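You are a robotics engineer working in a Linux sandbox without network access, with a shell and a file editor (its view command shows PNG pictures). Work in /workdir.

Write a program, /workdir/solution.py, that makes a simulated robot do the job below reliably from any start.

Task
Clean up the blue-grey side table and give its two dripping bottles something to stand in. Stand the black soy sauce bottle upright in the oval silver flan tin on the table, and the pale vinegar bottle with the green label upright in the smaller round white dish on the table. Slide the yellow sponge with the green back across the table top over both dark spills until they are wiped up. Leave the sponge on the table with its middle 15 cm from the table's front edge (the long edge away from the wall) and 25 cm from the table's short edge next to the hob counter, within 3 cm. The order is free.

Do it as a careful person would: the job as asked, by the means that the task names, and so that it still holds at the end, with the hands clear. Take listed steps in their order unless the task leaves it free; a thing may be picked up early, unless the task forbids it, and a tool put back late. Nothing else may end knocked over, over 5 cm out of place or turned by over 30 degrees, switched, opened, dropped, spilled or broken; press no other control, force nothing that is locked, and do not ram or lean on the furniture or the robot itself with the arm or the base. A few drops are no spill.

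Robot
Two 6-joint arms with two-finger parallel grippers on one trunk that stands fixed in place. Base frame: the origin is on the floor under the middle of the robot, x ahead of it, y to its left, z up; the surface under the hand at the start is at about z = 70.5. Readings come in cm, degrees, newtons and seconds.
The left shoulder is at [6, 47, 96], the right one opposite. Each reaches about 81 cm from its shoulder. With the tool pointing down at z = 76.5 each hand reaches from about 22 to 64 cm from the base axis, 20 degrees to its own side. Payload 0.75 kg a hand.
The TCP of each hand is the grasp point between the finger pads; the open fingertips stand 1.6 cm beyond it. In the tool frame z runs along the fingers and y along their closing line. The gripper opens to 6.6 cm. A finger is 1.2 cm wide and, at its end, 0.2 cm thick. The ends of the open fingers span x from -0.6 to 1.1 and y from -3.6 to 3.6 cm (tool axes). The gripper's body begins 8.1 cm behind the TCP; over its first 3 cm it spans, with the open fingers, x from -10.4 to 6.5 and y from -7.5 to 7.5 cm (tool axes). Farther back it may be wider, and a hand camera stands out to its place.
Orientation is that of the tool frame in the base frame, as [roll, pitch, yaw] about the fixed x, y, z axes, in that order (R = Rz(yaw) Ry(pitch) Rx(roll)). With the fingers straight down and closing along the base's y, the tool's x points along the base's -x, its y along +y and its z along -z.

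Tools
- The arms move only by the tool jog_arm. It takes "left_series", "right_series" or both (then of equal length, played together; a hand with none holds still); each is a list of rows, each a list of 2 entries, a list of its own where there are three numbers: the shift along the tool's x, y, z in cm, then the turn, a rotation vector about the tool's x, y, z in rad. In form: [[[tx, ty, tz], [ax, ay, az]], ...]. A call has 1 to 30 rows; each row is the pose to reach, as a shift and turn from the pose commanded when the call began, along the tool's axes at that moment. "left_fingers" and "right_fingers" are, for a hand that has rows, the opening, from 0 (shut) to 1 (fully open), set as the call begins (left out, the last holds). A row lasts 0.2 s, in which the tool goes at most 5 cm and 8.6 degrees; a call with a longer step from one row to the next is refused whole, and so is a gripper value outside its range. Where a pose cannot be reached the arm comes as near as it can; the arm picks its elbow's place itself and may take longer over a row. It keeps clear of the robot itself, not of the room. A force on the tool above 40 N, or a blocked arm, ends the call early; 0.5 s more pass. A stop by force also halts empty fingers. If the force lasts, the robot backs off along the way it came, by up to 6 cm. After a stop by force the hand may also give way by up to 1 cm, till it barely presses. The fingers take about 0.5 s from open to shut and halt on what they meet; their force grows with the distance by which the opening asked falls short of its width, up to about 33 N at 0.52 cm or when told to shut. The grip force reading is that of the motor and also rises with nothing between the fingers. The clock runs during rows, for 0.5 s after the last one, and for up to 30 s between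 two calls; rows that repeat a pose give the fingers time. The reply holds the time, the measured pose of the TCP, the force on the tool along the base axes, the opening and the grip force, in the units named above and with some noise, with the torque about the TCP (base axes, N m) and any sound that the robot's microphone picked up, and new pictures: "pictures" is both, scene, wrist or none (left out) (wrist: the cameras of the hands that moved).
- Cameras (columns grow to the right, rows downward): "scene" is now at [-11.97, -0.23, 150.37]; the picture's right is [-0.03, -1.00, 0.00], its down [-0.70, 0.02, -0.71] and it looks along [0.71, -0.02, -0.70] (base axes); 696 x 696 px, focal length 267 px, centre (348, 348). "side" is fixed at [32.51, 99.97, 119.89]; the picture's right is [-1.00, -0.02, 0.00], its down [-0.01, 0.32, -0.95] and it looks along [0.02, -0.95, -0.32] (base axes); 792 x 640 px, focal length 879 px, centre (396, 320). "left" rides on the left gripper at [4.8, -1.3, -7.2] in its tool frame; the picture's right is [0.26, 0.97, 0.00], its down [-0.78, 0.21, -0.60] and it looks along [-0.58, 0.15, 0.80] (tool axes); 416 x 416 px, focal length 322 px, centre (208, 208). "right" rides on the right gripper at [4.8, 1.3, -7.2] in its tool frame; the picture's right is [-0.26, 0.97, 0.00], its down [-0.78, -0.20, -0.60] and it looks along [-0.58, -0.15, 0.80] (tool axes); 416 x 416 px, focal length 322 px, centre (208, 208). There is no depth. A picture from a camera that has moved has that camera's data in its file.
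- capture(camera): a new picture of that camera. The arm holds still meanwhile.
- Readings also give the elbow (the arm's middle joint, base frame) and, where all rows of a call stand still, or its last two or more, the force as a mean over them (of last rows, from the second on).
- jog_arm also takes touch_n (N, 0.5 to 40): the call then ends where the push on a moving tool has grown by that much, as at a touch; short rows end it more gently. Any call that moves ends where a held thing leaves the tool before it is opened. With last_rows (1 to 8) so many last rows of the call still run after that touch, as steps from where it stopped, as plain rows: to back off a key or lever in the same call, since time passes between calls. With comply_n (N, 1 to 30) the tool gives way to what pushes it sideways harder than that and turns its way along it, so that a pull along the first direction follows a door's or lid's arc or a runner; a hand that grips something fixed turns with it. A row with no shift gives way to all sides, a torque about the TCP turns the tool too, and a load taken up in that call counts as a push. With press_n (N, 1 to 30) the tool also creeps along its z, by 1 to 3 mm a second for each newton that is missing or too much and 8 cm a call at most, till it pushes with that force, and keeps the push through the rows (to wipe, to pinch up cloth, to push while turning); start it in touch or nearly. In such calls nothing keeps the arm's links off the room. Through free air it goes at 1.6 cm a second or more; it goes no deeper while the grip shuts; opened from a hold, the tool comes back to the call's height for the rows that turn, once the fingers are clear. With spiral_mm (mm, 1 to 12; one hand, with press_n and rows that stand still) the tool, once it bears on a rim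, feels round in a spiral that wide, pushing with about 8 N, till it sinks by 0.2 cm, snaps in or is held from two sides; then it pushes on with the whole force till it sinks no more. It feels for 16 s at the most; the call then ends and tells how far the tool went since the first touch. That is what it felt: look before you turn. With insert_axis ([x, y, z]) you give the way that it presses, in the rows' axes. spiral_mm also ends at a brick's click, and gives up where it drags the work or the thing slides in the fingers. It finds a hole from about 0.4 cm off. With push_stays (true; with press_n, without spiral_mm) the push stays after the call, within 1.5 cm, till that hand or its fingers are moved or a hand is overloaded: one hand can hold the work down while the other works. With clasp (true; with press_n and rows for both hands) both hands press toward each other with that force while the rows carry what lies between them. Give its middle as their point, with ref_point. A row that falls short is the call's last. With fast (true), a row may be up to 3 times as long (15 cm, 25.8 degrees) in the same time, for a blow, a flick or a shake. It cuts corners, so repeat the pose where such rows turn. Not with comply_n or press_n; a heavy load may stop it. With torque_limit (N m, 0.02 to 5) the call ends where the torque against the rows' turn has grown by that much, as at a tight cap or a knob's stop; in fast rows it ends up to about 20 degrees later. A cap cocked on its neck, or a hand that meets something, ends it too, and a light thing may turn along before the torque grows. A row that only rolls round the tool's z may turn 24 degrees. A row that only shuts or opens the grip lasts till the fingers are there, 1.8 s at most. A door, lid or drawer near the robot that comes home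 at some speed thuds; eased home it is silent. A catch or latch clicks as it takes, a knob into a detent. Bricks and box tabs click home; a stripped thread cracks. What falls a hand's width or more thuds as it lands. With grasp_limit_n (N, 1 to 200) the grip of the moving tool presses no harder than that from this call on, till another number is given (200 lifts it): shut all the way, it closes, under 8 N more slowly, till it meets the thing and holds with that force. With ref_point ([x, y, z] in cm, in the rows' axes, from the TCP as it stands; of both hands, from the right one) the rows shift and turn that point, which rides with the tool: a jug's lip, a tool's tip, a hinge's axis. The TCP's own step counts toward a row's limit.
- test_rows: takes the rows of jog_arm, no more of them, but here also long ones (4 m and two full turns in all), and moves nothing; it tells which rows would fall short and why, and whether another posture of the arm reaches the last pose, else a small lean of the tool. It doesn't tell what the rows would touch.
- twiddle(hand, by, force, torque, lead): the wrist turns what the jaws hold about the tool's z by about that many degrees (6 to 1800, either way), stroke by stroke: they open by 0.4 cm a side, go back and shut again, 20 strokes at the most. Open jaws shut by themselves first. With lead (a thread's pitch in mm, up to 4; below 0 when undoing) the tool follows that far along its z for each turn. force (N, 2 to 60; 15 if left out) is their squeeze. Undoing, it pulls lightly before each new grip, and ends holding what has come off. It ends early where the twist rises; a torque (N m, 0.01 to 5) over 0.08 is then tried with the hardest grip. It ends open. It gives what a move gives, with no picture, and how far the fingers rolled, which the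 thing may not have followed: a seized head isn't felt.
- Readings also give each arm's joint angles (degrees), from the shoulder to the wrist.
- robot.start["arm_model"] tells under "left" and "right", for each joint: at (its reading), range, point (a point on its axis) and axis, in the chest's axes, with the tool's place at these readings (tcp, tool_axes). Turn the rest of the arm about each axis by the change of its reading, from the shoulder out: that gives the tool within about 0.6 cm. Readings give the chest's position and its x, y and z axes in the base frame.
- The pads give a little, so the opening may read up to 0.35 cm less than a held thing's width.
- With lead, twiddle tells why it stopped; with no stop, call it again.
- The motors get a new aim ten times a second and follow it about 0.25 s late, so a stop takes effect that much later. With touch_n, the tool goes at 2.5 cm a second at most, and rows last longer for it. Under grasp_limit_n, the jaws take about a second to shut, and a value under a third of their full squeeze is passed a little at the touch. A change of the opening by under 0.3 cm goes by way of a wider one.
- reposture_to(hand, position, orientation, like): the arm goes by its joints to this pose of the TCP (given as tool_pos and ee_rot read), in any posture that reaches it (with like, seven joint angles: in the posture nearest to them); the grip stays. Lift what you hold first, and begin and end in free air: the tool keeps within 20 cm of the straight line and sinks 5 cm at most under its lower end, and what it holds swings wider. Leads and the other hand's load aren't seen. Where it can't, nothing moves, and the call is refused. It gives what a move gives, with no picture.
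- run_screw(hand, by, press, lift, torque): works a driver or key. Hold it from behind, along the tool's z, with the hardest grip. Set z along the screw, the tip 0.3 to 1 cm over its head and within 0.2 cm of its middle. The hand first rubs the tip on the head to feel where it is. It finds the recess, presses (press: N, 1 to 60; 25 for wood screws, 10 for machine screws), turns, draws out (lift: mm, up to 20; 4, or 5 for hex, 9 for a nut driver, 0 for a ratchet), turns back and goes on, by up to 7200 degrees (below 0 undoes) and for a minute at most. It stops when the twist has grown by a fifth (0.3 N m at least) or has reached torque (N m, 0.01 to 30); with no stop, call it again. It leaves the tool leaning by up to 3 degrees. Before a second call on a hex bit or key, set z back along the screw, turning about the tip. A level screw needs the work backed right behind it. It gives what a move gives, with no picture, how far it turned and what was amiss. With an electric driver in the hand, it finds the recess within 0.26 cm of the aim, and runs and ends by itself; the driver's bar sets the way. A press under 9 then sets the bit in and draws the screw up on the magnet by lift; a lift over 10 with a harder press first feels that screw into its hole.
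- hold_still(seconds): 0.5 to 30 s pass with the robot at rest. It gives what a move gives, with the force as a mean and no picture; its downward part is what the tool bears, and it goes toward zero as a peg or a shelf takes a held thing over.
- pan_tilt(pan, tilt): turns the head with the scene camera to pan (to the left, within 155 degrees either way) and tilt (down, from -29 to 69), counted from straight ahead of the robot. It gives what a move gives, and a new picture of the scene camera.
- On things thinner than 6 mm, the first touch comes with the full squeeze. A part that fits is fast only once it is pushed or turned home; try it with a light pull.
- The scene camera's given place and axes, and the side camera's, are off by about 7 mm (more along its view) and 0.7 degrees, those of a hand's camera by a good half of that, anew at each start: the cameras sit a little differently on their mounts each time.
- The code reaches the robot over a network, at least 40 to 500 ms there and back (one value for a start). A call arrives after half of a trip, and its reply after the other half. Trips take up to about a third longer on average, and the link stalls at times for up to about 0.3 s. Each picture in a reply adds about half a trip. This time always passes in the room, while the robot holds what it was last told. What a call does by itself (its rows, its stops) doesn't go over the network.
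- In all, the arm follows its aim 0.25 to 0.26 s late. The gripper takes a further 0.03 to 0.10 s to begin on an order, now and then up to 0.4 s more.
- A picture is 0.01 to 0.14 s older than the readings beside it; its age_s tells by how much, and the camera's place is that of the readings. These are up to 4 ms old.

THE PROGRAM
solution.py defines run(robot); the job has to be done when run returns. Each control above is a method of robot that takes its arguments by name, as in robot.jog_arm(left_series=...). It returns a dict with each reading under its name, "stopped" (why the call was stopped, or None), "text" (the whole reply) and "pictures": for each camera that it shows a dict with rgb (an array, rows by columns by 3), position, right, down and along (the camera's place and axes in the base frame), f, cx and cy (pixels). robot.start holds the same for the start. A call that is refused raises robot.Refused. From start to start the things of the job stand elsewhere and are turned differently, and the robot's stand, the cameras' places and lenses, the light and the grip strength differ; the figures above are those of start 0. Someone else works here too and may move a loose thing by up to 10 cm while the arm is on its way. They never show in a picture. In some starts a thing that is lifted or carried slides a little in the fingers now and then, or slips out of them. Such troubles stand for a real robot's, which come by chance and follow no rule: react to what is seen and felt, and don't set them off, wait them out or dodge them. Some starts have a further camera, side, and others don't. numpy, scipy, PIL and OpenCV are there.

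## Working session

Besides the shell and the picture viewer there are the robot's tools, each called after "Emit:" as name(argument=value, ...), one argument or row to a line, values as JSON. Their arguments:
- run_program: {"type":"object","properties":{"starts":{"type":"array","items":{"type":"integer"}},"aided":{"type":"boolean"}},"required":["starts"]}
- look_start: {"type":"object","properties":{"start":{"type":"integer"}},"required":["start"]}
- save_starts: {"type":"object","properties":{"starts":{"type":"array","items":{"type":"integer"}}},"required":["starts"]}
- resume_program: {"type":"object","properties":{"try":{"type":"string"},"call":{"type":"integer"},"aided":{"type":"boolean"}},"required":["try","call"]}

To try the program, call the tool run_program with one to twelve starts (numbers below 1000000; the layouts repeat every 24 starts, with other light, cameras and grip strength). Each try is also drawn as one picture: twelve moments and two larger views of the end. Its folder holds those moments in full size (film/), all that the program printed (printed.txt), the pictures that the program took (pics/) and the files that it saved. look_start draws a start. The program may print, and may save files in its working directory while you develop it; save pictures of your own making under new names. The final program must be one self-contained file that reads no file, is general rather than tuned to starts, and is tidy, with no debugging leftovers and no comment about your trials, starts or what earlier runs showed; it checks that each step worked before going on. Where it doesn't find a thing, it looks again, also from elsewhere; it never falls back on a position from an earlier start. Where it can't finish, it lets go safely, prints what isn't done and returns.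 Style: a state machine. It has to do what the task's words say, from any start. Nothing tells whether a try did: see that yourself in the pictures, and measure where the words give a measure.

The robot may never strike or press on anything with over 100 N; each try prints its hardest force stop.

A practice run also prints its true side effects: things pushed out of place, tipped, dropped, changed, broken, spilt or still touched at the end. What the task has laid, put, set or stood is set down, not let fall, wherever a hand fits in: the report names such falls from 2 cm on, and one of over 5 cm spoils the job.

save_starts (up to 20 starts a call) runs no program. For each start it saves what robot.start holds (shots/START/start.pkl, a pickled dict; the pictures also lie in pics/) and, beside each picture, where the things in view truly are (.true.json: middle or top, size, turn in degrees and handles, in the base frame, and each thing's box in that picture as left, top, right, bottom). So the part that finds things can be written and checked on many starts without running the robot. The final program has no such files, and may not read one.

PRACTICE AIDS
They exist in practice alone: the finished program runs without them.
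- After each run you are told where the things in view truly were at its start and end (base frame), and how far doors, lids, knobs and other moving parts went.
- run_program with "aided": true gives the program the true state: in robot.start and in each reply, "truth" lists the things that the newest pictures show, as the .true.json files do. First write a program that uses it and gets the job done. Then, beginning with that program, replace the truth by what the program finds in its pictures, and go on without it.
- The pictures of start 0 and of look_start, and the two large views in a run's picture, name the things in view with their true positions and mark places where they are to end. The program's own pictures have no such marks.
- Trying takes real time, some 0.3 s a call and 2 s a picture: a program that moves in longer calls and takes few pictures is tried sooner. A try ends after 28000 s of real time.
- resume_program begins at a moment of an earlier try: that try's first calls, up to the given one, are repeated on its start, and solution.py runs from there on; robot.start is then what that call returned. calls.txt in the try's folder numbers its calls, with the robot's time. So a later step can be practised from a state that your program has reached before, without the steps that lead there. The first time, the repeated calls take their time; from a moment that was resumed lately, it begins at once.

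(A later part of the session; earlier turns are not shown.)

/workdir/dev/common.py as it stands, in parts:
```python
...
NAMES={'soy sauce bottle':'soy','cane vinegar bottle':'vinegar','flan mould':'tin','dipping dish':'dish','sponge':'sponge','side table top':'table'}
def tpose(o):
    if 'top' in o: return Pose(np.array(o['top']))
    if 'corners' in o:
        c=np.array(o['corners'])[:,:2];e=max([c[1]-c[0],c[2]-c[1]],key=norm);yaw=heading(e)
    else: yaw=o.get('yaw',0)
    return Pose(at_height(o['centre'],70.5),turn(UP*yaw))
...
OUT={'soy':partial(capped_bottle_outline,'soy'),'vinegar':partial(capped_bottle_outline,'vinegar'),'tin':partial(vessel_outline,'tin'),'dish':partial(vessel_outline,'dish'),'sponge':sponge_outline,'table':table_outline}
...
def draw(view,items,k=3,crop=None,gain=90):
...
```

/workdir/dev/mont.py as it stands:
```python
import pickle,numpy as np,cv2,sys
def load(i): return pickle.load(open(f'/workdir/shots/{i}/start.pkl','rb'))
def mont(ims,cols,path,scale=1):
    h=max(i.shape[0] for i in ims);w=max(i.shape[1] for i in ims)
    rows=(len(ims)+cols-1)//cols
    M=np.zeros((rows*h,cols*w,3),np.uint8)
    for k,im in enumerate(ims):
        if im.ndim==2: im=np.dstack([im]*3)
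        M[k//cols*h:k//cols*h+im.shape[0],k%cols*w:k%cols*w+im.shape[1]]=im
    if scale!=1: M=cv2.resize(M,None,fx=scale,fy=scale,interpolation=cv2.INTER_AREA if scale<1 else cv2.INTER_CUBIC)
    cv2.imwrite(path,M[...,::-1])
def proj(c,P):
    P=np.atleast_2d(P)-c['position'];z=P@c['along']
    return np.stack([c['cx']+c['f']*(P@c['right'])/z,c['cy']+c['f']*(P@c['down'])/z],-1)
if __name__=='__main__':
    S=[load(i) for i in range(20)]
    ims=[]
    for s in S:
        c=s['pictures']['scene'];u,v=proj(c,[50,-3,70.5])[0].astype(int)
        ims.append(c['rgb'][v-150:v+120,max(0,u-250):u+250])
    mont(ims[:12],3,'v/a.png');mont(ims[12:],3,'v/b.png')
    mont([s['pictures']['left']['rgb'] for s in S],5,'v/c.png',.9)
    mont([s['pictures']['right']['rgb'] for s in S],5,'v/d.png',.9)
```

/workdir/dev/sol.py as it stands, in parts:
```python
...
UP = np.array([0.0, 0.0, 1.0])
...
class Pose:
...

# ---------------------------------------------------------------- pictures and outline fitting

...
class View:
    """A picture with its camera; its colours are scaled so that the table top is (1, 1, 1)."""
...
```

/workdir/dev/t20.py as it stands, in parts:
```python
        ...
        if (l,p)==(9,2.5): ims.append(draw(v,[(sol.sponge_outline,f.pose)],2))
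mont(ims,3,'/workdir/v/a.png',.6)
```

View /workdir/runs/005_start0/film.png

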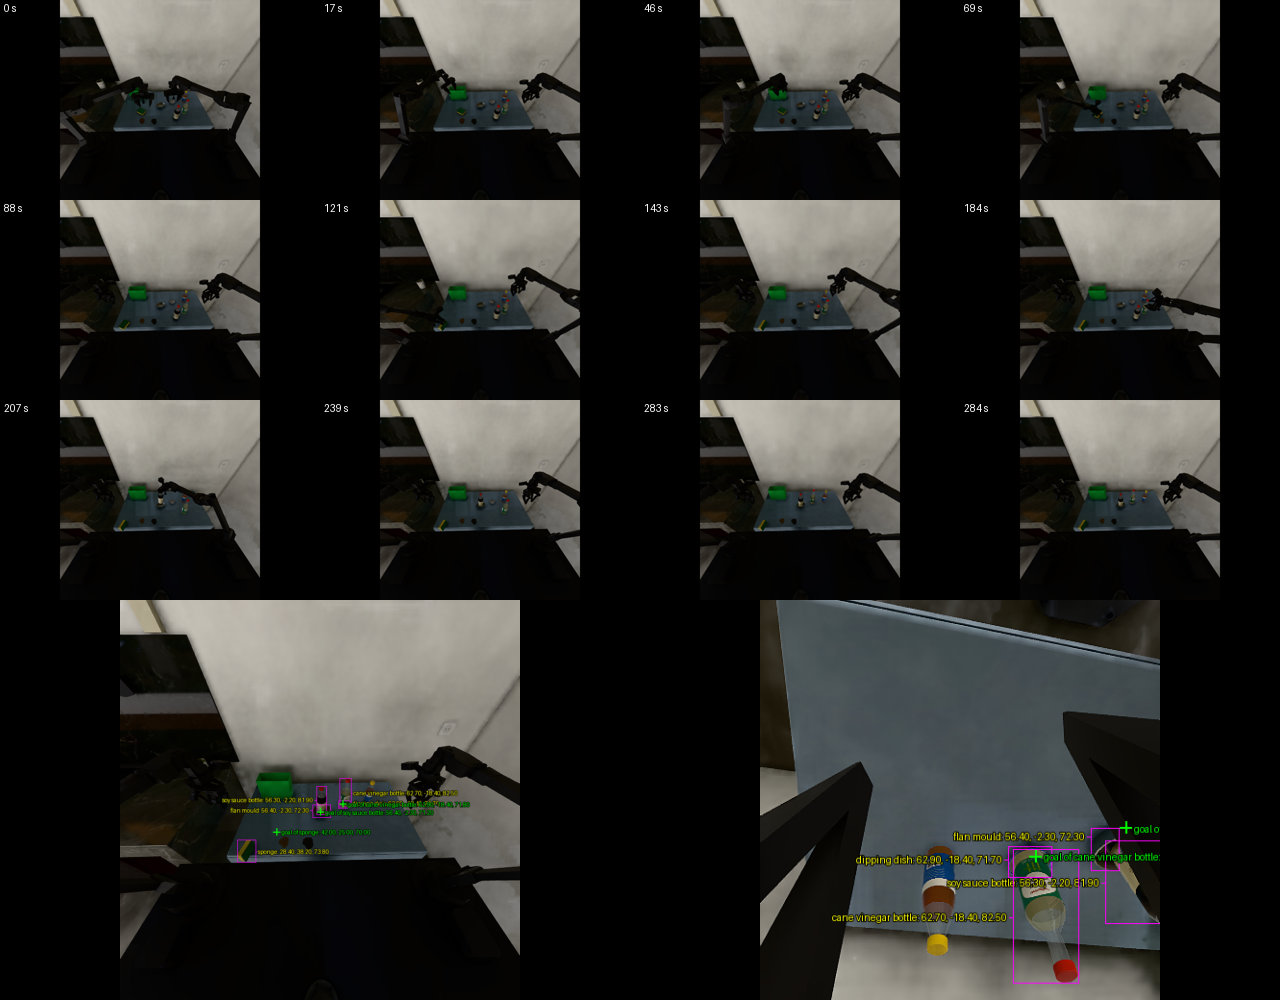

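```bash
cd /workdir; python - <<'EOF'
import pickle,re
for run in('005_start0','005_start3'):
    L=pickle.load(open(f'runs/{run}/log.pkl','rb'));base=set(L[1][2])
    for i,(n,k,r) in enumerate(L):
        if n not in('jog_arm','reposture_to'): continue
        extra=[l for l in r['text'].split('\n') if not re.match(r'(time_s|left_|right_|chest|head|left joints allow|right joints allow)',l)]
        if extra: print(run,i,len(k.get('left_series',k.get('right_series',[]))),r['stopped'] is not None,set(r)-base,[e[:420] for e in extra])
EOF
grep -v survey runs/005_start3/printed.txt | cut -c1-175 | head -130
```

```text
005_start0 26 4 True {'right_mean force', 'left_mean force', 'stopped in row 4 (left hand)'} ['stopped in row 4 (left hand): the held thing left the tool; the commanded pose is now the measured one']
005_start0 34 23 False {'heard'} ['heard: thud']
005_start0 45 6 False {'left hand out of reach, approached as far as the arm can'} ["left hand out of reach, approached as far as the arm can: row 4 (row 4: the arm can't take that pose from this posture; short by 0.5 cm and 0.0 degrees)"]
005_start0 46 4 False {'left hand out of reach, approached as far as the arm can'} ['left hand out of reach, approached as far as the arm can: row 1 (row 1: joint 4, 6 at its end (1 is at the shoulder); short by 0.5 cm and 1.0 degrees)']
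005_start0 47 18 False {'left hand out of reach, approached as far as the arm can'} ['left hand out of reach, approached as far as the arm can: row 4 (row 4: joint 4, 6 at its end (1 is at the shoulder); short by 2.6 cm and 1.0 degrees)']
005_start0 54 19 False {'left hand out of reach, approached as far as the arm can'} ["left hand out of reach, approached as far as the arm can: row 1 (row 1: the arm can't take that pose from this posture; short by 1.9 cm and 2.0 degrees)"]
005_start0 56 21 False {'left hand out of reach, approached as far as the arm can'} ['left hand out of reach, approached as far as the arm can: row 1 (row 1: joint 4, 6 at its end (1 is at the shoulder); short by 1.3 cm and 2.0 degrees)']
005_start0 58 25 True {'left hand out of reach, approached as far as the arm can', 'stops so far', 'stopped in row 3 (left hand)'} ['left hand out of reach, approached as far as the arm can: row 3 (row 3: joint 4, 6 at its end (1 is at the shoulder); short by 3.4 cm and 4.0 degrees)', 'stops so far: 1, the hardest at 100 N', 'stopped in row 3 (left hand): the force on the tool passed its limit at 100 N (the readings are from after the stop); the commanded pose is now the measured one']
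005_start0 59 21 False {'left hand out of reach, approached as far as the arm can', 'stops so far'} ["left hand out of reach, approached as far as the arm can: row 5 (row 5: the arm can't take that pose from this posture; short by 1.8 cm and 1.0 degrees)", 'stops so far: 1, the hardest at 100 N']
005_start0 60 0 False {'stops so far'} ['stops so far: 1, the hardest at 100 N']
005_start0 62 12 False {'stops so far', "right joints allow a turn about the tool's z of"} ['stops so far: 1, the hardest at 100 N']
005_start0 64 11 False {'stops so far', "right joints allow a turn about the tool's z of"} ['stops so far: 1, the hardest at 100 N']
005_start0 66 10 False {'stops so far', "right joints allow a turn about the tool's z of"} ['stops so far: 1, the hardest at 100 N']
005_start0 67 12 False {'stops so far'} ['stops so far: 1, the hardest at 100 N']
005_start0 69 11 False {'stops so far'} ['stops so far: 1, the hardest at 100 N']
005_start0 71 10 False {'stops so far'} ['stops so far: 1, the hardest at 100 N']
005_start0 73 12 False {'stops so far', "right joints allow a turn about the tool's z of"} ['stops so far: 1, the hardest at 100 N']
005_start0 75 11 False {'stops so far', "right joints allow a turn about the tool's z of"} ['stops so far: 1, the hardest at 100 N']
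005_start0 77 10 False {'stops so far', "right joints allow a turn about the tool's z of"} ['stops so far: 1, the hardest at 100 N']
005_start0 78 12 False {'stops so far'} ['stops so far: 1, the hardest at 100 N']
005_start0 80 11 False {'stops so far'} ['stops so far: 1, the hardest at 100 N']
005_start0 82 9 False {'stops so far'} ['stops so far: 1, the hardest at 100 N']
005_start0 84 13 False {'stops so far', "right joints allow a turn about the tool's z of"} ['stops so far: 1, the hardest at 100 N']
005_start0 86 8 False {'stops so far', "right joints allow a turn about the tool's z of"} ['stops so far: 1, the hardest at 100 N']
005_start0 89 12 False {'stops so far', "right joints allow a turn about the tool's z of"} ['stops so far: 1, the hardest at 100 N']
005_start0 91 4 False {'stops so far', "right joints allow a turn about the tool's z of"} ['stops so far: 1, the hardest at 100 N']
005_start0 92 3 False {'stops so far', "right joints allow a turn about the tool's z of"} ['stops so far: 1, the hardest at 100 N']
005_start0 93 4 False {'right_mean force', 'stops so far', "right joints allow a turn about the tool's z of", 'left_mean force'} ['stops so far: 1, the hardest at 100 N']
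005_start0 95 6 False {'stops so far', "right joints allow a turn about the tool's z of"} ['stops so far: 1, the hardest at 100 N']
005_start0 98 18 False {'stops so far', "right joints allow a turn about the tool's z of"} ['stops so far: 1, the hardest at 100 N']
005_start0 101 5 False {'stops so far', "right joints allow a turn about the tool's z of"} ['stops so far: 1, the hardest at 100 N']
005_start0 102 3 False {'stops so far', "right joints allow a turn about the tool's z of"} ['stops so far: 1, the hardest at 100 N']
005_start0 103 4 False {'stops so far', "right joints allow a turn about the tool's z of"} ['stops so far: 1, the hardest at 100 N']
005_start0 104 3 False {'stops so far', "right joints allow a turn about the tool's z of"} ['stops so far: 1, the hardest at 100 N']
005_start0 106 4 False {'stops so far', "right joints allow a turn about the tool's z of"} ['stops so far: 1, the hardest at 100 N']
005_start0 107 3 False {'stops so far', "right joints allow a turn about the tool's z of"} ['stops so far: 1, the hardest at 100 N']
005_start0 110 3 False {'stops so far', "right joints allow a turn about the tool's z of"} ['stops so far: 1, the hardest at 100 N']
005_start0 111 4 False {'stops so far', "right joints allow a turn about the tool's z of"} ['stops so far: 1, the hardest at 100 N']
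005_start0 112 4 False {'stops so far', "right joints allow a turn about the tool's z of"} ['stops so far: 1, the hardest at 100 N']
005_start0 113 4 False {'stops so far', "right joints allow a turn about the tool's z of"} ['stops so far: 1, the hardest at 100 N']
005_start0 114 4 False {'stops so far', "right joints allow a turn about the tool's z of"} ['stops so far: 1, the hardest at 100 N']
005_start0 115 3 False {'stops so far', "right joints allow a turn about the tool's z of"} ['stops so far: 1, the hardest at 100 N']
005_start0 116 5 False {'stops so far', "right joints allow a turn about the tool's z of"} ['stops so far: 1, the hardest at 100 N']
005_start0 118 4 False {'right_mean force', 'stops so far', "right joints allow a turn about the tool's z of", 'left_mean force'} ['stops so far: 1, the hardest at 100 N']
005_start0 119 25 False {'stops so far', "right joints allow a turn about the tool's z of"} ['stops so far: 1, the hardest at 100 N']
005_start0 121 16 False {'stops so far', "right joints allow a turn about the tool's z of"} ['stops so far: 1, the hardest at 100 N']
005_start0 123 8 False {'right hand out of reach, approached as far as the arm can', 'stops so far', "right joints allow a turn about the tool's z of"} ["right hand out of reach, approached as far as the arm can: row 7 (row 7: the arm can't take that pose from this posture; short by 0.3 cm and 0.0 degrees)", 'stops so far: 1, the hardest at 100 N']
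005_start0 126 12 False {'stops so far', "right joints allow a turn about the tool's z of"} ['stops so far: 1, the hardest at 100 N']
005_start0 128 4 False {'stops so far', "right joints allow a turn about the tool's z of"} ['stops so far: 1, the hardest at 100 N']
005_start0 129 3 False {'stops so far', "right joints allow a turn about the tool's z of"} ['stops so far: 1, the hardest at 100 N']
005_start0 130 4 False {'right_mean force', 'stops so far', "right joints allow a turn about the tool's z of", 'left_mean force'} ['stops so far: 1, the hardest at 100 N']
005_start0 132 6 False {'stops so far', "right joints allow a turn about the tool's z of"} ['stops so far: 1, the hardest at 100 N']
005_start0 133 3 False {'stops so far', "right joints allow a turn about the tool's z of"} ['stops so far: 1, the hardest at 100 N']
005_start0 136 15 False {'stops so far', "right joints allow a turn about the tool's z of"} ['stops so far: 1, the hardest at 100 N']
005_start0 139 5 False {'stops so far', "right joints allow a turn about the tool's z of"} ['stops so far: 1, the hardest at 100 N']
005_start0 140 3 False {'stops so far', "right joints allow a turn about the tool's z of"} ['stops so far: 1, the hardest at 100 N']
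005_start0 141 3 False {'stops so far', "right joints allow a turn about the tool's z of"} ['stops so far: 1, the hardest at 100 N']
005_start0 142 4 False {'stops so far', "right joints allow a turn about the tool's z of"} ['stops so far: 1, the hardest at 100 N']
005_start0 143 4 False {'stops so far', "right joints allow a turn about the tool's z of"} ['stops so far: 1, the hardest at 100 N']
005_start0 145 4 False {'right_mean force', 'stops so far', "right joints allow a turn about the tool's z of", 'left_mean force'} ['stops so far: 1, the hardest at 100 N']
005_start0 146 23 False {'stops so far', "right joints allow a turn about the tool's z of"} ['stops so far: 1, the hardest at 100 N']
005_start3 81 4 True {'stops so far', 'stopped in row 4 (left hand)'} ['stops so far: 1, the hardest at 40 N', 'stopped in row 4 (left hand): the force on the tool passed its limit at 40 N (the readings are from after the stop); the commanded pose is now the measured one']
005_start3 82 4 False {'stops so far'} ['stops so far: 1, the hardest at 40 N']
005_start3 83 10 True {'stops so far', 'stopped in row 4 (left hand)'} ['stops so far: 2, the hardest at 40 N', 'stopped in row 4 (left hand): the force on the tool passed its limit at 40 N (the readings are from after the stop); the commanded pose is now the measured one']
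005_start3 84 3 False {'stops so far'} ['stops so far: 2, the hardest at 40 N']
005_start3 85 4 False {'stops so far'} ['stops so far: 2, the hardest at 40 N']
005_start3 86 4 False {'right_mean force', 'stops so far', 'left_mean force'} ['stops so far: 2, the hardest at 40 N']
005_start3 87 25 False {'stops so far'} ['stops so far: 2, the hardest at 40 N']
005_start3 88 0 False {'stops so far'} ['stops so far: 2, the hardest at 40 N']
005_start3 90 13 False {'stops so far', "right joints allow a turn about the tool's z of"} ['stops so far: 2, the hardest at 40 N']
005_start3 92 8 False {'stops so far', "right joints allow a turn about the tool's z of"} ['stops so far: 2, the hardest at 40 N']
005_start3 95 12 False {'stops so far', "right joints allow a turn about the tool's z of"} ['stops so far: 2, the hardest at 40 N']
005_start3 97 4 False {'stops so far', "right joints allow a turn about the tool's z of"} ['stops so far: 2, the hardest at 40 N']
005_start3 98 4 False {'right_mean force', 'stops so far', "right joints allow a turn about the tool's z of", 'left_mean force'} ['stops so far: 2, the hardest at 40 N']
005_start3 100 6 False {'stops so far', "right joints allow a turn about the tool's z of"} ['stops so far: 2, the hardest at 40 N']
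005_start3 103 15 False {'stops so far', "right joints allow a turn about the tool's z of"} ['stops so far: 2, the hardest at 40 N']
005_start3 106 4 False {'stops so far', "right joints allow a turn about the tool's z of"} ['stops so far: 2, the hardest at 40 N']
005_start3 109 5 False {'stops so far', "right joints allow a turn about the tool's z of"} ['stops so far: 2, the hardest at 40 N']
005_start3 110 3 False {'stops so far', "right joints allow a turn about the tool's z of"} ['stops so far: 2, the hardest at 40 N']
005_start3 111 3 False {'stops so far', "right joints allow a turn about the tool's z of"} ['stops so far: 2, the hardest at 40 N']
005_start3 112 3 False {'stops so far', "right joints allow a turn about the tool's z of"} ['stops so far: 2, the hardest at 40 N']
005_start3 113 3 False {'stops so far', "right joints allow a turn about the tool's z of"} ['stops so far: 2, the hardest at 40 N']
005_start3 114 4 False {'stops so far', "right joints allow a turn about the tool's z of"} ['stops so far: 2, the hardest at 40 N']
005_start3 116 4 False {'right_mean force', 'stops so far', "right joints allow a turn about the tool's z of", 'left_mean force'} ['stops so far: 2, the hardest at 40 N']
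005_start3 117 24 False {'stops so far', "right joints allow a turn about the tool's z of"} ['stops so far: 2, the hardest at 40 N']
== look 0 t 0.0 real 0
   1 l t 3.1 at [ 30.4   37.97 107.21] miss [-0.02 -0.11 -0.29] [-0.2  0.3 -0.2] F [13.1, -3.8, 5.8] w 6.6 0.0 j [ 0.3 92.  -0.1]
   3 r t 7.6 at [ 30.51 -38.34 107.4 ] miss [ 0.09 -0.2  -0.1 ] [ 0.2  0.8 -0. ] F [11.7, 4.9, 3.9] w 6.6 0.0 j [ 0.5 92.7 -0.9]
== choose 5 t 8.3 real 23
   plan DRAW_SPONGE sponge left 55 [43.27 29.67 70.5 ] 0
== draw_sponge 5 t 8.3 real 23
   6 l t 12.0 at [ 52.91  26.65 102.28] miss [ 0.2   0.04 -0.22] [ 0.  -0.1  0.3] F [-14.5, 6.5, -3.2] w 6.6 0.0 j [-0.3 43.1  0.4]
   8 l t 15.3 at [52.54 26.37 81.28] miss [-0.17 -0.24 -0.  ] [-0.2  0.1 -0.1] F [1.5, -1.5, 6.4] w 6.6 0.0 j [0.3 7.4 0. ]
   10 fit <genexpr> 1.00 1.00 [58.07 23.79 70.46] [-1.4  0.7  0.9] from [57.7  24.09 70.5 ]
   10 fit <genexpr> 0.58 0.16 [68.61 28.56 70.8 ] [-1.  -1.3  2.2] from [66.57 27.98 70.5 ]
      error [ 0.92 -0.13  0.03] [ 1.6 -0.1 -0.9] mount 0.95
   11 grip 0.35 2.3 0.1 [53.38 26.24 81.26]
   12 l t 19.3 at [59.15 23.84 77.33] miss [ 0.11 -0.02  0.22] [-0.1  0.1  0.1] F [-12.3, 5.1, 6.1] w 2.3 0.0 j [ 4.4 10.9 -2.6]
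   13 l t 24.0 at [42.53 30.08 73.85] miss [-0.12  0.17 -0.66] [0.6 0.8 0.4] F [10.5, -4.2, -13.4] w 2.3 0.1 j [ -1.3 -17.8   3. ]
   14 l t 25.9 at [42.34 30.19 77.29] miss [-0.19  0.11 -0.56] [ 0.2  0.6 -0.1] F [9.7, -4.6, -14.2] w 2.3 0.0 j [ -2.6 -10.6   4.3]
== look 14 t 25.9 real 81
   15 l t 31.4 at [ 30.27  37.89 107.4 ] miss [-0.15 -0.19 -0.1 ] [-0.4  0.3 -0.5] F [2.1, -1.4, -7.4] w 2.3 0.1 j [ 2.  92.5 -0.1]
   16 grip 1 6.6 0.1 [ 30.27  37.93 107.43]
== search 17 t 32.8 real 104
   18 r t 36.0 at [ 26.8  -17.46 107.06] miss [ 0.16  0.08 -0.44] [-0.8  0.1 -0.4] F [-8.6, -13.2, -8.3] w 6.6 0.0 j [-0.4 92.9  0.4]
   20 r t 39.0 at [ 38.69 -31.52 107.28] miss [ 0.07  0.3  -0.22] [0.2 0.4 0.5] F [-12.2, -5.6, -8.4] w 6.6 0.0 j [ 0.4 92.8 -0.4]
   22 r t 41.8 at [ 30.48 -38.2  107.25] miss [ 0.06 -0.06 -0.25] [-0.4  0.5 -0.1] F [12.0, 5.6, 5.0] w 6.6 0.0 j [-0.2 92.3  0. ]
   23 l t 44.8 at [ 26.84  17.57 107.05] miss [ 0.2   0.09 -0.45] [0.5 0.3 0.2] F [-7.3, 13.7, -9.5] w 6.6 0.0 j [ 0.  92.4  0.9]
   25 l t 47.9 at [ 38.71  31.84 107.59] miss [0.09 0.08 0.09] [0.2 0.1 0.1] F [-14.5, 5.7, -9.2] w 6.6 0.0 j [-0.1 93.   0.4]
   27 l t 50.7 at [ 30.49  38.08 107.71] miss [0.07 0.   0.21] [-0.2 -0.2  0.4] F [12.1, -6.6, 4.3] w 6.6 0.0 j [ 0.1 92.5  0.7]
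== look 27 t 50.7 real 158
== search 28 t 50.7 real 160
   29 r t 54.0 at [ 26.52 -17.59 107.7 ] miss [-0.12 -0.05  0.2 ] [ 0.3 -0.1  0.1] F [-7.5, -12.8, -8.6] w 6.6 0.0 j [ 0.1 92.9 -0.1]
   31 r t 57.1 at [ 38.66 -32.   107.36] miss [ 0.04 -0.18 -0.14] [ 0.  -0.1 -0.4] F [-13.2, -4.7, -8.6] w 6.6 0.0 j [ 0.  92.5  0. ]
   33 r t 59.9 at [ 30.55 -38.11 107.38] miss [ 0.13  0.03 -0.12] [-0.2  0.5  0.1] F [11.7, 5.9, 4.9] w 6.6 0.1 j [ 0.  92.5 -0.3]
   34 l t 62.9 at [ 26.58  17.53 107.41] miss [-0.06  0.05 -0.09] [ 0.  -0.4 -0.1] F [-6.3, 11.9, -9.1] w 6.6 0.1 j [-0.3 92.1  1.2]
   36 l t 65.9 at [ 38.44  31.69 107.4 ] miss [-0.18 -0.07 -0.1 ] [-0.   0.4 -0.3] F [-13.7, 5.6, -7.8] w 6.6 0.1 j [ 0.2 92.7  0.3]
   38 l t 68.7 at [ 30.56  38.22 107.59] miss [0.14 0.14 0.09] [0.2 0.  0.2] F [11.8, -5.9, 5.9] w 6.6 0.1 j [-0.2 92.7  0.4]
== look 38 t 68.7 real 215
== search 39 t 68.7 real 217
   40 r t 72.1 at [ 26.53 -17.47 107.79] miss [-0.11  0.07  0.29] [ 0.2 -0.2 -0. ] F [-8.2, -12.6, -8.1] w 6.6 0.0 j [ 0.  93.1  0.1]
   42 r t 75.1 at [ 38.67 -32.02 107.37] miss [ 0.05 -0.2  -0.13] [0.  0.2 0.4] F [-13.3, -5.7, -9.1] w 6.6 0.1 j [ 0.1 92.9 -0.8]
   44 r t 77.9 at [ 30.36 -38.1  107.52] miss [-0.06  0.04  0.02] [-0.  -0.2  0.1] F [12.0, 5.8, 5.2] w 6.6 0.0 j [-0.1 92.1  0. ]
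   45 l t 80.9 at [ 26.55  17.19 107.59] miss [-0.09 -0.29  0.09] [-0.3 -0.1  0.3] F [-7.2, 13.1, -8.7] w 6.6 0.1 j [ 0.1 92.5  1.7]
   47 l t 83.9 at [ 38.63  31.84 107.48] miss [ 0.01  0.08 -0.02] [ 0.3 -0.1 -0.6] F [-13.5, 5.9, -9.0] w 6.6 0.0 j [-0.3 92.5 -0.1]
   49 l t 86.7 at [ 30.4   38.21 107.36] miss [-0.02  0.13 -0.14] [0.  0.1 0.1] F [12.1, -5.7, 5.1] w 6.6 0.1 j [ 0.  92.3  0.3]
== look 49 t 86.7 real 276
== choose 50 t 86.7 real 278
   plan TAKE_BOTTLE soy left 40 [60.72  7.58 70.5 ] 0
== take_bottle 50 t 86.7 real 278
   51 l t 90.7 at [ 34.41   0.74 103.35] miss [ 0.03 -0.02  0.85] [-0.9 -0.6  0.2] F [-7.7, 13.4, -2.1] w 6.6 0.1 j [-3.1 21.2  3.7]
TAKE_BOTTLE: no longer where it was: tin
== recover 52 t 90.7 real 291
== look 52 t 90.7 real 291
   53 l t 95.0 at [ 30.3   37.88 107.48] miss [-0.12 -0.2  -0.02] [-0.6  0.2 -0.5] F [-0.1, -1.2, -7.7] w 6.6 0.0 j [ 0.6 92.3  0. ]
== choose 54 t 95.0 real 304
   plan TAKE_BOTTLE soy left 40 [60.7   7.58 70.5 ] 0
== take_bottle 54 t 95.0 real 304
   55 l t 99.0 at [ 34.56   0.8  102.51] miss [0.17 0.04 0.01] [-0.1 -0.3 -0.1] F [-6.2, 13.7, -2.2] w 6.6 0.0 j [-2.  21.1  2.2]
   57 l t 101.5 at [34.38  0.76 94.65] miss [-0.01 -0.    0.09] [0.1 0.1 0.1] F [1.1, -2.0, 7.3] w 6.6 0.0 j [-7.4  7.7  8.1]
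   59 fit <genexpr> 1.00 0.98 [39.3  -6.09 91.13] [5.3 6.  0.1] from [40.53 -7.7  90.57]
      error [-0.28  0.45 -0.46] [ 2.5 -7.6 -0.1] mount 0.95
   60 l t 105.0 at [38.83 -6.2  91.11] miss [ 0.17 -0.04  0.24] [-0.3 -0.2 -0. ] F [-9.5, 15.5, 1.1] w 6.6 0.0 j [ 0.2 25.2  2.9]
   61 fit <genexpr> 1.00 0.80 [37.69 -5.03 90.76] [2.3 3.1 0. ] from [38.17 -5.6  90.53]
      error [ 0.4  -0.28  0.7 ] [  3.8 -11.2  -0.1] mount 0.95
   62 l t 106.4 at [38.6  -6.06 90.48] miss [-0.07  0.09 -0.39] [0.3 0.3 0.1] F [-3.3, 5.0, 2.8] w 6.6 0.0 j [-0.1 28.5  5.2]
   63 l t 107.5 at [38.79 -6.21 91.23] miss [ 0.12 -0.06  0.36] [-0.2 -0.2  0.2] F [8.1, -14.1, -4.7] w 6.6 0.0 j [-0.5 28.9  5.5]
   64 l t 108.7 at [38.6  -6.32 91.18] miss [-0.07 -0.17  0.31] [-0.3 -0.1 -0.4] F [-1.4, 0.8, 4.5] w 6.6 0.0 j [ 0.6 28.6  4.3]
   65 l t 109.8 at [38.67 -6.1  90.8 ] miss [ 0.    0.05 -0.07] [-0.2 -0.1  0.2] F [0.8, -1.2, 5.1] w 6.6 0.1 j [-0.6 28.   5.7]
   66 grip 0 2.41 31.3 [38.83 -6.02 90.86]
   67 fit held_cap 0.30 1.00 [38.35 -5.33 92.05] [-1.   0.9  0. ] from [38.55 -5.65 91.84]
      cap in hand [-0.43 -0.02 -1.4 ] foot [38.89 -5.27  0.23]
   68 l t 113.0 at [38.92 -6.13 94.3 ] miss [ 0.08 -0.16 -0.79] [ 0.2 -0.1 -0. ] F [0.0, -2.4, -14.4] w 2.41 31.4 j [-1.5 33.9  5.7]
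   69 l t 114.2 at [38.76 -6.07 95.12] miss [-0.08 -0.1   0.03] [-0.2  0.1 -0.1] F [2.5, -5.4, -13.2] w 2.41 31.6 j [-1.  34.5  5.4]
== carry_bottle 69 t 114.2 real 363
   70 fit held_cap 0.30 1.00 [38.29 -5.35 96.32] [-1.3  0.9  0. ] from [38.31 -5.38 96.32]
      cap in hand [-0.41 -0.02 -1.43] foot [38.8 -5.4  4.5]
   71 fit watch_bottle 0.93 0.97 [38.38 -6.06 75.  ] [-1.   2.5 -0. ] from [38.8 -5.4 75. ]
   72 l t 119.0 at [61.23  7.23 95.53] miss [-0.2   0.05  0.43] [-0.1  0.  -0.2] F [-24.5, 17.1, -6.6] w 2.41 31.3 j [ 0.1 44.5  2.2]
   73 fit held_cap 0.30 1.00 [60.55  7.73 96.71] [-0.2 -0.4  0. ] from [60.52  7.69 96.73]
      cap in hand [-0.39  0.03 -1.41] foot [60.54  7.66  4.89]
   74 fit watch_bottle 0.96 0.99 [60.51  7.94 75.39] [ 0.2  0.9 -0. ] from [60.54  7.66 75.39]
== stand_bottle 74 t 119.0 real 387
   75 l t 120.8 at [61.51  7.13 94.6 ] miss [0.09 0.01 0.02] [-0.1 -0.4  0.1] F [6.7, -5.0, 1.9] w 2.41 30.9 j [-0.5 41.   2.2]
   76 l t 122.1 at [61.42  6.95 93.93] miss [ 0.   -0.17  0.15] [-0.3 -0.  -0. ] F [-10.6, 8.8, -2.4] w 2.41 31.0 j [-0.2 40.2  2.4]
   77 l t 123.5 at [61.57  6.9  93.22] miss [ 0.15 -0.22  0.24] [-0.1 -0.3 -0. ] F [3.7, -3.2, 2.6] w 2.41 31.1 j [-0.5 39.4  2.2]
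   78 l t 124.8 at [61.6   6.85 92.79] miss [ 0.18 -0.27  0.61] [-0.6 -0.5 -0.2] F [10.3, -8.6, 1.2] w 2.41 31.2 j [ 0.  37.8  2. ]
   79 fit held_cap 0.27 1.00 [60.85  7.36 93.91] [-0.6 -0.2  0. ] from [60.87  7.38 93.93]
      cap in hand [-0.37  0.   -1.4 ] foot [61.06  7.12  2.09]
   80 l t 126.4 at [61.48  7.11 93.83] miss [ 0.05 -0.03 -1.33] [0.5 0.9 0.2] F [11.4, -8.4, -17.5] w 2.41 31.3 j [-0.3 42.5  2.3]
   81 l t 127.7 at [61.4   7.14 93.87] miss [-0.03 -0.   -1.29] [0.6 1.2 0.2] F [1.0, -1.5, -0.5] w 2.41 31.2 j [-0.2 42.9  2.3]
STAND_BOTTLE: the left arm was stopped: stopped in row 4 (left hand): the force on the tool passed its limit at 40 N (the readings are from after the stop); the commanded pose
== recover 81 t 127.7 real 417
   82 l t 129.0 at [61.12  7.31 94.03] miss [-0.28  0.17 -1.1 ] [0.8 1.2 0.1] F [4.2, -4.0, -10.3] w 2.41 31.0 j [-0.1 45.1  2.3]
   83 l t 130.3 at [59.89  8.18 91.82] miss [ 8.68 -6.15 -3.34] [2.2 3.7 0.6] F [-21.3, 15.6, -5.9] w 2.41 31.4 j [ 0.  41.8  2.3]
RECOVER: the left arm was stopped: stopped in row 4 (left hand): the force on the tool passed its limit at 40 N (the readings are from after the stop); the commanded pose is n
== let_go 83 t 130.3 real 427
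   84 l t 131.4 at [60.06  8.08 91.14] miss [ 0.17 -0.1   0.12] [ 0. -0.  0.] F [-9.4, 7.0, 9.0] w 2.4 30.9 j [ 0.  41.   2.2]
   85 l t 132.8 at [60.31  7.92 91.14] miss [ 0.42 -0.26  0.92] [-0.6 -0.9 -0.1] F [10.4, -7.5, 12.8] w 2.4 30.0 j [ 0.1 39.4  2.1]
   86 grip 1 6.56 0.1 [59.99  8.16 90.48]
== look 86 t 134.1 real 441
   87 l t 139.7 at [ 30.49  37.96 107.47] miss [ 0.07 -0.12 -0.03] [ 1.5  1.7 -0.1] F [14.0, -5.6, 4.2] w 6.56 0.1 j [  2.6 103.2  -1.5]
== choose 89 t 140.7 real 460
   plan TAKE_BOTTLE vinegar right 40 [48.97 -4.77 70.5 ] 0
== take_bottle 89 t 140.7 real 460
   90 r t 144.2 at [ 35.74 -27.17 102.67] miss [0.12 0.29 0.17] [ 0.4 -0.2  0.1] F [-0.9, 0.1, 7.0] w 6.6 0.0 j [ 0.2 20.   0. ]
   92 r t 146.7 at [ 35.59 -27.62  94.55] miss [-0.03 -0.16 -0.01] [-0.  -0.  -0.1] F [0.8, -0.1, 9.0] w 6.6 0.0 j [ 4.4  0.6 -4.5]
   94 fit <genexpr> 1.00 0.95 [ 41.14 -23.52  91.11] [-5.8  8.2 -0. ] from [ 42.82 -22.49  90.45]
      error [ 0.47 -0.   -0.53] [  0.4 -10.1   0. ] mount 0.90
   95 r t 150.1 at [ 42.46 -22.91  90.9 ] miss [0.06 0.06 0.02] [0.5 0.1 0. ] F [-10.4, -6.1, 2.7] w 6.6 0.0 j [ 1.8 10.6 -2. ]
   96 fit <genexpr> 1.00 0.70 [ 41.64 -23.71  90.56] [-1.1  5.8  0.1] from [ 42.41 -23.38  90.3 ]
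      error [0.81 0.47 0.83] [ -2.  -15.5   0.2] mount 0.90
   97 r t 151.5 at [ 42.39 -22.88  90.91] miss [-0.02  0.11  0.04] [ 0.2 -0.4  0.6] F [-11.1, -7.3, -0.7] w 6.6 0.1 j [ 1.2 15.8  1. ]
   98 grip 0 2.36 33.2 [ 42.36 -22.97  90.87]
   99 fit held_cap 0.30 1.00 [ 41.64 -23.46  91.93] [ 0.8 -0.  -0. ] from [ 42.   -23.26  91.81]
      cap in hand [-0.21 -0.07 -1.36] foot [ 41.68 -23.71   0.1 ]
   100 r t 154.7 at [ 42.61 -22.8   95.35] miss [0.24 0.11 0.06] [ 0.  -0.2 -0.2] F [1.3, 1.3, -15.4] w 2.36 33.1 j [ 0.4 25.4  1.4]
== carry_bottle 100 t 154.7 real 503
   101 fit held_cap 0.30 1.00 [ 41.86 -23.37  96.42] [ 1.  -0.2 -0. ] from [ 41.92 -23.33  96.41]
      cap in hand [-0.17 -0.07 -1.42] foot [ 41.97 -23.64   4.6 ]
   102 fit watch_bottle 0.88 0.99 [ 42.49 -23.08  75.1 ] [ 1.  -0.7  0. ] from [ 41.97 -23.64  75.1 ]
   103 r t 158.6 at [49.42 -3.84 96.03] miss [-0.2   0.24  0.76] [ 1.2  0.  -0.4] F [-15.2, -16.1, -6.0] w 2.36 33.4 j [ 0.6 40.8  2.6]
   104 fit held_cap 0.30 0.92 [48.77 -4.54 97.11] [ 0.6 -0.1 -0. ] from [48.8  -4.52 97.09]
      cap in hand [-0.16 -0.07 -1.46] foot [48.75 -4.11  5.29]
   105 fit watch_bottle 0.89 0.99 [48.55 -4.   75.79] [0.3 0.5 0. ] from [48.75 -4.11 75.79]
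   106 r t 160.3 at [49.76 -4.01 95.48] miss [0.12 0.05 0.23] [-0.1 -1.   0.4] F [-2.2, -1.5, 0.9] w 2.36 32.9 j [ 0.2 40.3  0.3]
   107 fit held_cap 0.30 0.77 [49.06 -4.69 96.56] [ 0.5 -0.2 -0. ] from [49.08 -4.69 96.56]
      cap in hand [-0.15 -0.07 -1.48] foot [49.39 -4.76  4.74]
   108 fit watch_bottle 0.86 0.94 [49.28 -4.61 75.24] [0.3 0.2 0. ] from [49.39 -4.76 75.24]
== stand_bottle 108 t 160.3 real 526
   109 r t 162.2 at [49.65 -3.9  93.58] miss [-0.01  0.16  0.13] [0.2 0.2 0. ] F [2.1, 2.2, 2.8] w 2.36 33.2 j [ 0.9 38.3  0.2]
   110 r t 163.4 at [49.67 -4.12 93.2 ] miss [ 0.01 -0.06 -0.25] [-0.1  0.   0. ] F [16.3, 16.7, -5.1] w 2.36 33.2 j [ 0.6 37.7  0.1]
   111 r t 164.5 at [49.64 -4.02 93.42] miss [-0.02  0.04 -0.03] [0.2 0.4 0. ] F [-1.5, -0.4, -12.7] w 2.36 33.0 j [ 1.1 38.2  0.1]
   112 r t 165.7 at [49.69 -4.09 92.59] miss [ 0.03 -0.03 -0.06] [ 0.  -0.  -0.2] F [2.1, 0.8, 2.4] w 2.36 33.0 j [ 0.4 36.5  0.4]
   113 r t 166.8 at [49.71 -4.11 91.88] miss [ 0.05 -0.05  0.03] [ 0.  -0.1  0. ] F [0.2, 1.6, 2.1] w 2.36 32.7 j [ 0.6 35.3  0.2]
```

```bash
cd /workdir/dev; cat > ov.py <<'EOF'
"""ov.py RUN ids cols scale : pictures of a run with what the program made of them"""
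from common import *
import sol
d=glob.glob('/workdir/runs/'+sys.argv[1]+'*')[0];L=pickle.load(open(d+'/log.pkl','rb'));N=pickle.load(open(d+'/notes.pkl','rb'));ims=[]
for w in sys.argv[2].split(','):
    i,_,focus=w.partition(':');i=int(i);n,k,r=L[i];cam=k['camera'];pic=r['pictures'][cam];notes=[x for x in N if x[1]==i]
    v=View(pic,Pose(*notes[0][2]) if notes else None,None if cam=='scene' else View(L[0][2]['pictures'][cam]).white);items=[];c=np.array([48,0,74.])
    for x in notes:
        if x[0]=='fit': items.append((partial(getattr(sol,x[3]),*x[4]),Pose(*x[5])))
        else:
            items+=[(OUT[m],Pose(*p)) for m,p in x[4].items() if m in OUT];c=x[3][0]+[-8,0,3]
            if focus in x[4]: c=x[4][focus][0]+4*UP
            if focus=='spill': c=x[3][0]+[-20,21,0]
    v.rgb=(np.float32(pic['rgb'])/255)**.7*255/90
    im=(draw(v,items,6,(c,40,35)) if focus else draw(v,items,3,(c,160,70))) if cam=='scene' else cv2.copyMakeBorder(draw(v,items,1),2,2,32,32,0)
    im=im.copy();cv2.putText(im,str(i),(5,22),0,.8,(255,255,0),2);ims+=[im] if im.shape[1]<900 else [im[:,:480],im[:,480:]]
mont(ims,int(sys.argv[3]),'/workdir/v/a.png',float(sys.argv[4]))
EOF
cat > tr.py <<'EOF'
"""tr.py RUN name: the true poses of a thing when they change"""
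from common import *
d=glob.glob('/workdir/runs/'+sys.argv[1]+'*')[0];L=pickle.load(open(d+'/log.pkl','rb'))
for name in sys.argv[2:]:
  old=None
  for i,(n,k,r) in enumerate(L):
    for o in r.get('truth') or []:
        if NAMES.get(o['name'])==name:
            s=(o['centre'],o.get('tilt'),o.get('top_z'),round(tpose(o).yaw))
            if s!=old: print(name,i,*s)
            old=s
EOF
python tr.py 005_start3 sponge soy tin; python tr.py 005_start0 sponge; grep -E "^ +(5|17|50|52|54|71|74|89) survey" ../runs/005_start3/printed.txt | cut -c1-230; python ov.py 005_start3 10,17:spill,59,61,67,74:tin,79,89:soy,94,96,52 4 .8
```

```text
sponge 0 [58.5, 23.6, 72.1] None 73.7 48
sponge 13 [52.1, 26.7, 73.8] None 77.0 61
soy 0 [38.0, -6.0, 81.5] 0 None -34
soy 66 [38.1, -6.0, 81.6] 1 None -34
soy 68 [38.2, -6.1, 85.2] 1 None -34
soy 69 [38.0, -6.1, 86.0] 2 None -34
soy 71 [38.0, -6.0, 86.0] 2 None -34
soy 72 [60.2, 7.6, 86.4] 1 None -13
soy 75 [60.3, 7.3, 85.5] 1 None -14
soy 76 [60.2, 7.1, 84.8] 1 None -14
soy 77 [60.4, 7.1, 84.1] 1 None -14
soy 78 [60.4, 6.9, 83.7] 1 None -14
soy 80 [60.1, 7.4, 84.7] 1 None -14
soy 81 [60.0, 7.4, 84.7] 1 None -13
soy 82 [59.5, 7.7, 84.9] 2 None -13
soy 83 [58.1, 8.7, 82.7] 4 None -13
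soy 84 [58.0, 8.7, 82.1] 5 None -13
soy 85 [58.2, 8.6, 82.1] 6 None -13
soy 86 [57.2, 9.2, 81.9] 0 None -14
tin 0 [60.3, 7.5, 72.3] 0 None -98
tin 82 [60.1, 7.5, 72.3] 0 None -98
tin 83 [57.2, 8.4, 72.3] 0 None -90
tin 85 [57.3, 8.3, 72.3] 0 None -90
sponge 0 [47.5, 22.4, 72.1] None 73.7 60
sponge 13 [48.8, 21.4, 72.5] None 74.5 57
sponge 14 [48.5, 21.5, 72.1] None 73.7 58
sponge 25 [49.4, 21.1, 72.1] None 73.7 58
sponge 26 [49.4, 21.1, 72.2] None 73.8 58
sponge 27 [49.5, 21.1, 76.0] None 77.9 57
sponge 28 [42.7, 24.8, 74.9] None 76.8 148
sponge 29 [42.4, 24.7, 72.3] None 74.1 148
sponge 30 [42.5, 24.7, 72.1] None 73.8 148
sponge 31 [42.5, 24.6, 72.1] None 73.8 147
sponge 32 [42.5, 24.5, 72.1] None 73.7 147
sponge 33 [43.4, 25.5, 76.4] None 79.1 152
sponge 34 [30.1, 38.2, 72.1] None 73.7 156
sponge 43 [28.3, 37.8, 73.7] None 77.0 149
sponge 44 [28.2, 38.4, 73.7] None 77.0 155
sponge 45 [27.8, 38.3, 77.0] None 80.8 156
sponge 46 [28.3, 38.1, 73.8] None 77.0 162
sponge 58 [28.4, 38.2, 73.8] None 77.0 166
   5 survey caddy [74.4 33.1] dish [48.9 -4.7] soy [38.7 -5.9] z0.0 lean 0.8 spare bottle [ 66.  -29.8] sponge [59.1 23.8] 48 tin [60.7  7.6] 85 vinegar [ 42.1 -23.3] z0.0 lean 0.3 {'tin': 1.0, 'dish': 0.36} mark [43.3 29.7] [([35
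   17 survey caddy [74.7 36.4] dish [48.9 -4.7] soy [38.7 -5.8] z0.0 lean 0.8 spare bottle [ 66.  -29.7] tin [60.7  7.6] 84 vinegar [ 42.1 -23.3] z0.0 lean 0.3 {'tin': 1.0, 'dish': 0.36} mark [43.3 29.7] [([35.5, 24.9], 36), ([34.
   50 survey caddy [74.7 36. ] dish [48.9 -4.7] soy [38.7 -5.8] z0.0 lean 0.8 spare bottle [ 66.  -29.7] tin [60.7  7.6] 84 vinegar [ 42.1 -23.3] z0.0 lean 0.3 {'tin': 1.0, 'dish': 0.36} mark [43.3 29.7] [([35.5, 24.9], 36), ([34.
   52 survey caddy [86.3 39.4] dish [48.9 -4.7] soy [38.7 -5.9] z0.0 lean 0.7 spare bottle [ 66.  -29.8] sponge [85.4 30.8] 100 tin [57.6 42. ] 119 vinegar [ 42.1 -23.3] z0.0 lean 0.4 {'tin': 0.39, 'dish': 0.36} mark [43.3 29.7] [
   54 survey caddy [74.7 36. ] dish [48.9 -4.7] soy [38.7 -5.8] z0.0 lean 0.7 spare bottle [ 66.  -29.7] tin [60.7  7.6] 84 vinegar [ 42.1 -23.3] z0.0 lean 0.4 {'tin': 1.0, 'dish': 0.36} mark [43.3 29.7] [([35.5, 24.9], 36), ([34.
   71 survey caddy [79.7 38.8] dish [48.9 -4.7] soy [38.4 -6.1] z4.5 lean 1.6 spare bottle [ 66.  -29.7] sponge [53.  27.5] 66 tin [60.7  7.6] 84 vinegar [ 42.1 -23.3] z0.0 lean 0.4 {'tin': 1.0, 'dish': 0.36} mark [43.3 29.7] [([3
   74 survey caddy [74.7 36.1] dish [49.  -4.8] soy [60.5  7.9] z4.9 lean 0.9 spare bottle [ 66.  -29.7] tin [60.7  7.6] 84 vinegar [ 42.1 -23.3] z0.0 lean 0.4 {'tin': 1.0, 'dish': 1.0} mark [43.3 29.7] [([35.5, 24.9], 36), ([34.5
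   89 survey caddy [74.7 36.1] dish [49.  -4.8] soy [58.   9.5] z0.4 lean 1.4 spare bottle [ 66.  -29.7] vinegar [ 42.1 -23.3] z0.0 lean 0.3 {'tin': 1.0, 'dish': 1.0} mark [43.3 29.7] [([35.5, 24.9], 36), ([34.5, 11.1], 27)]
```

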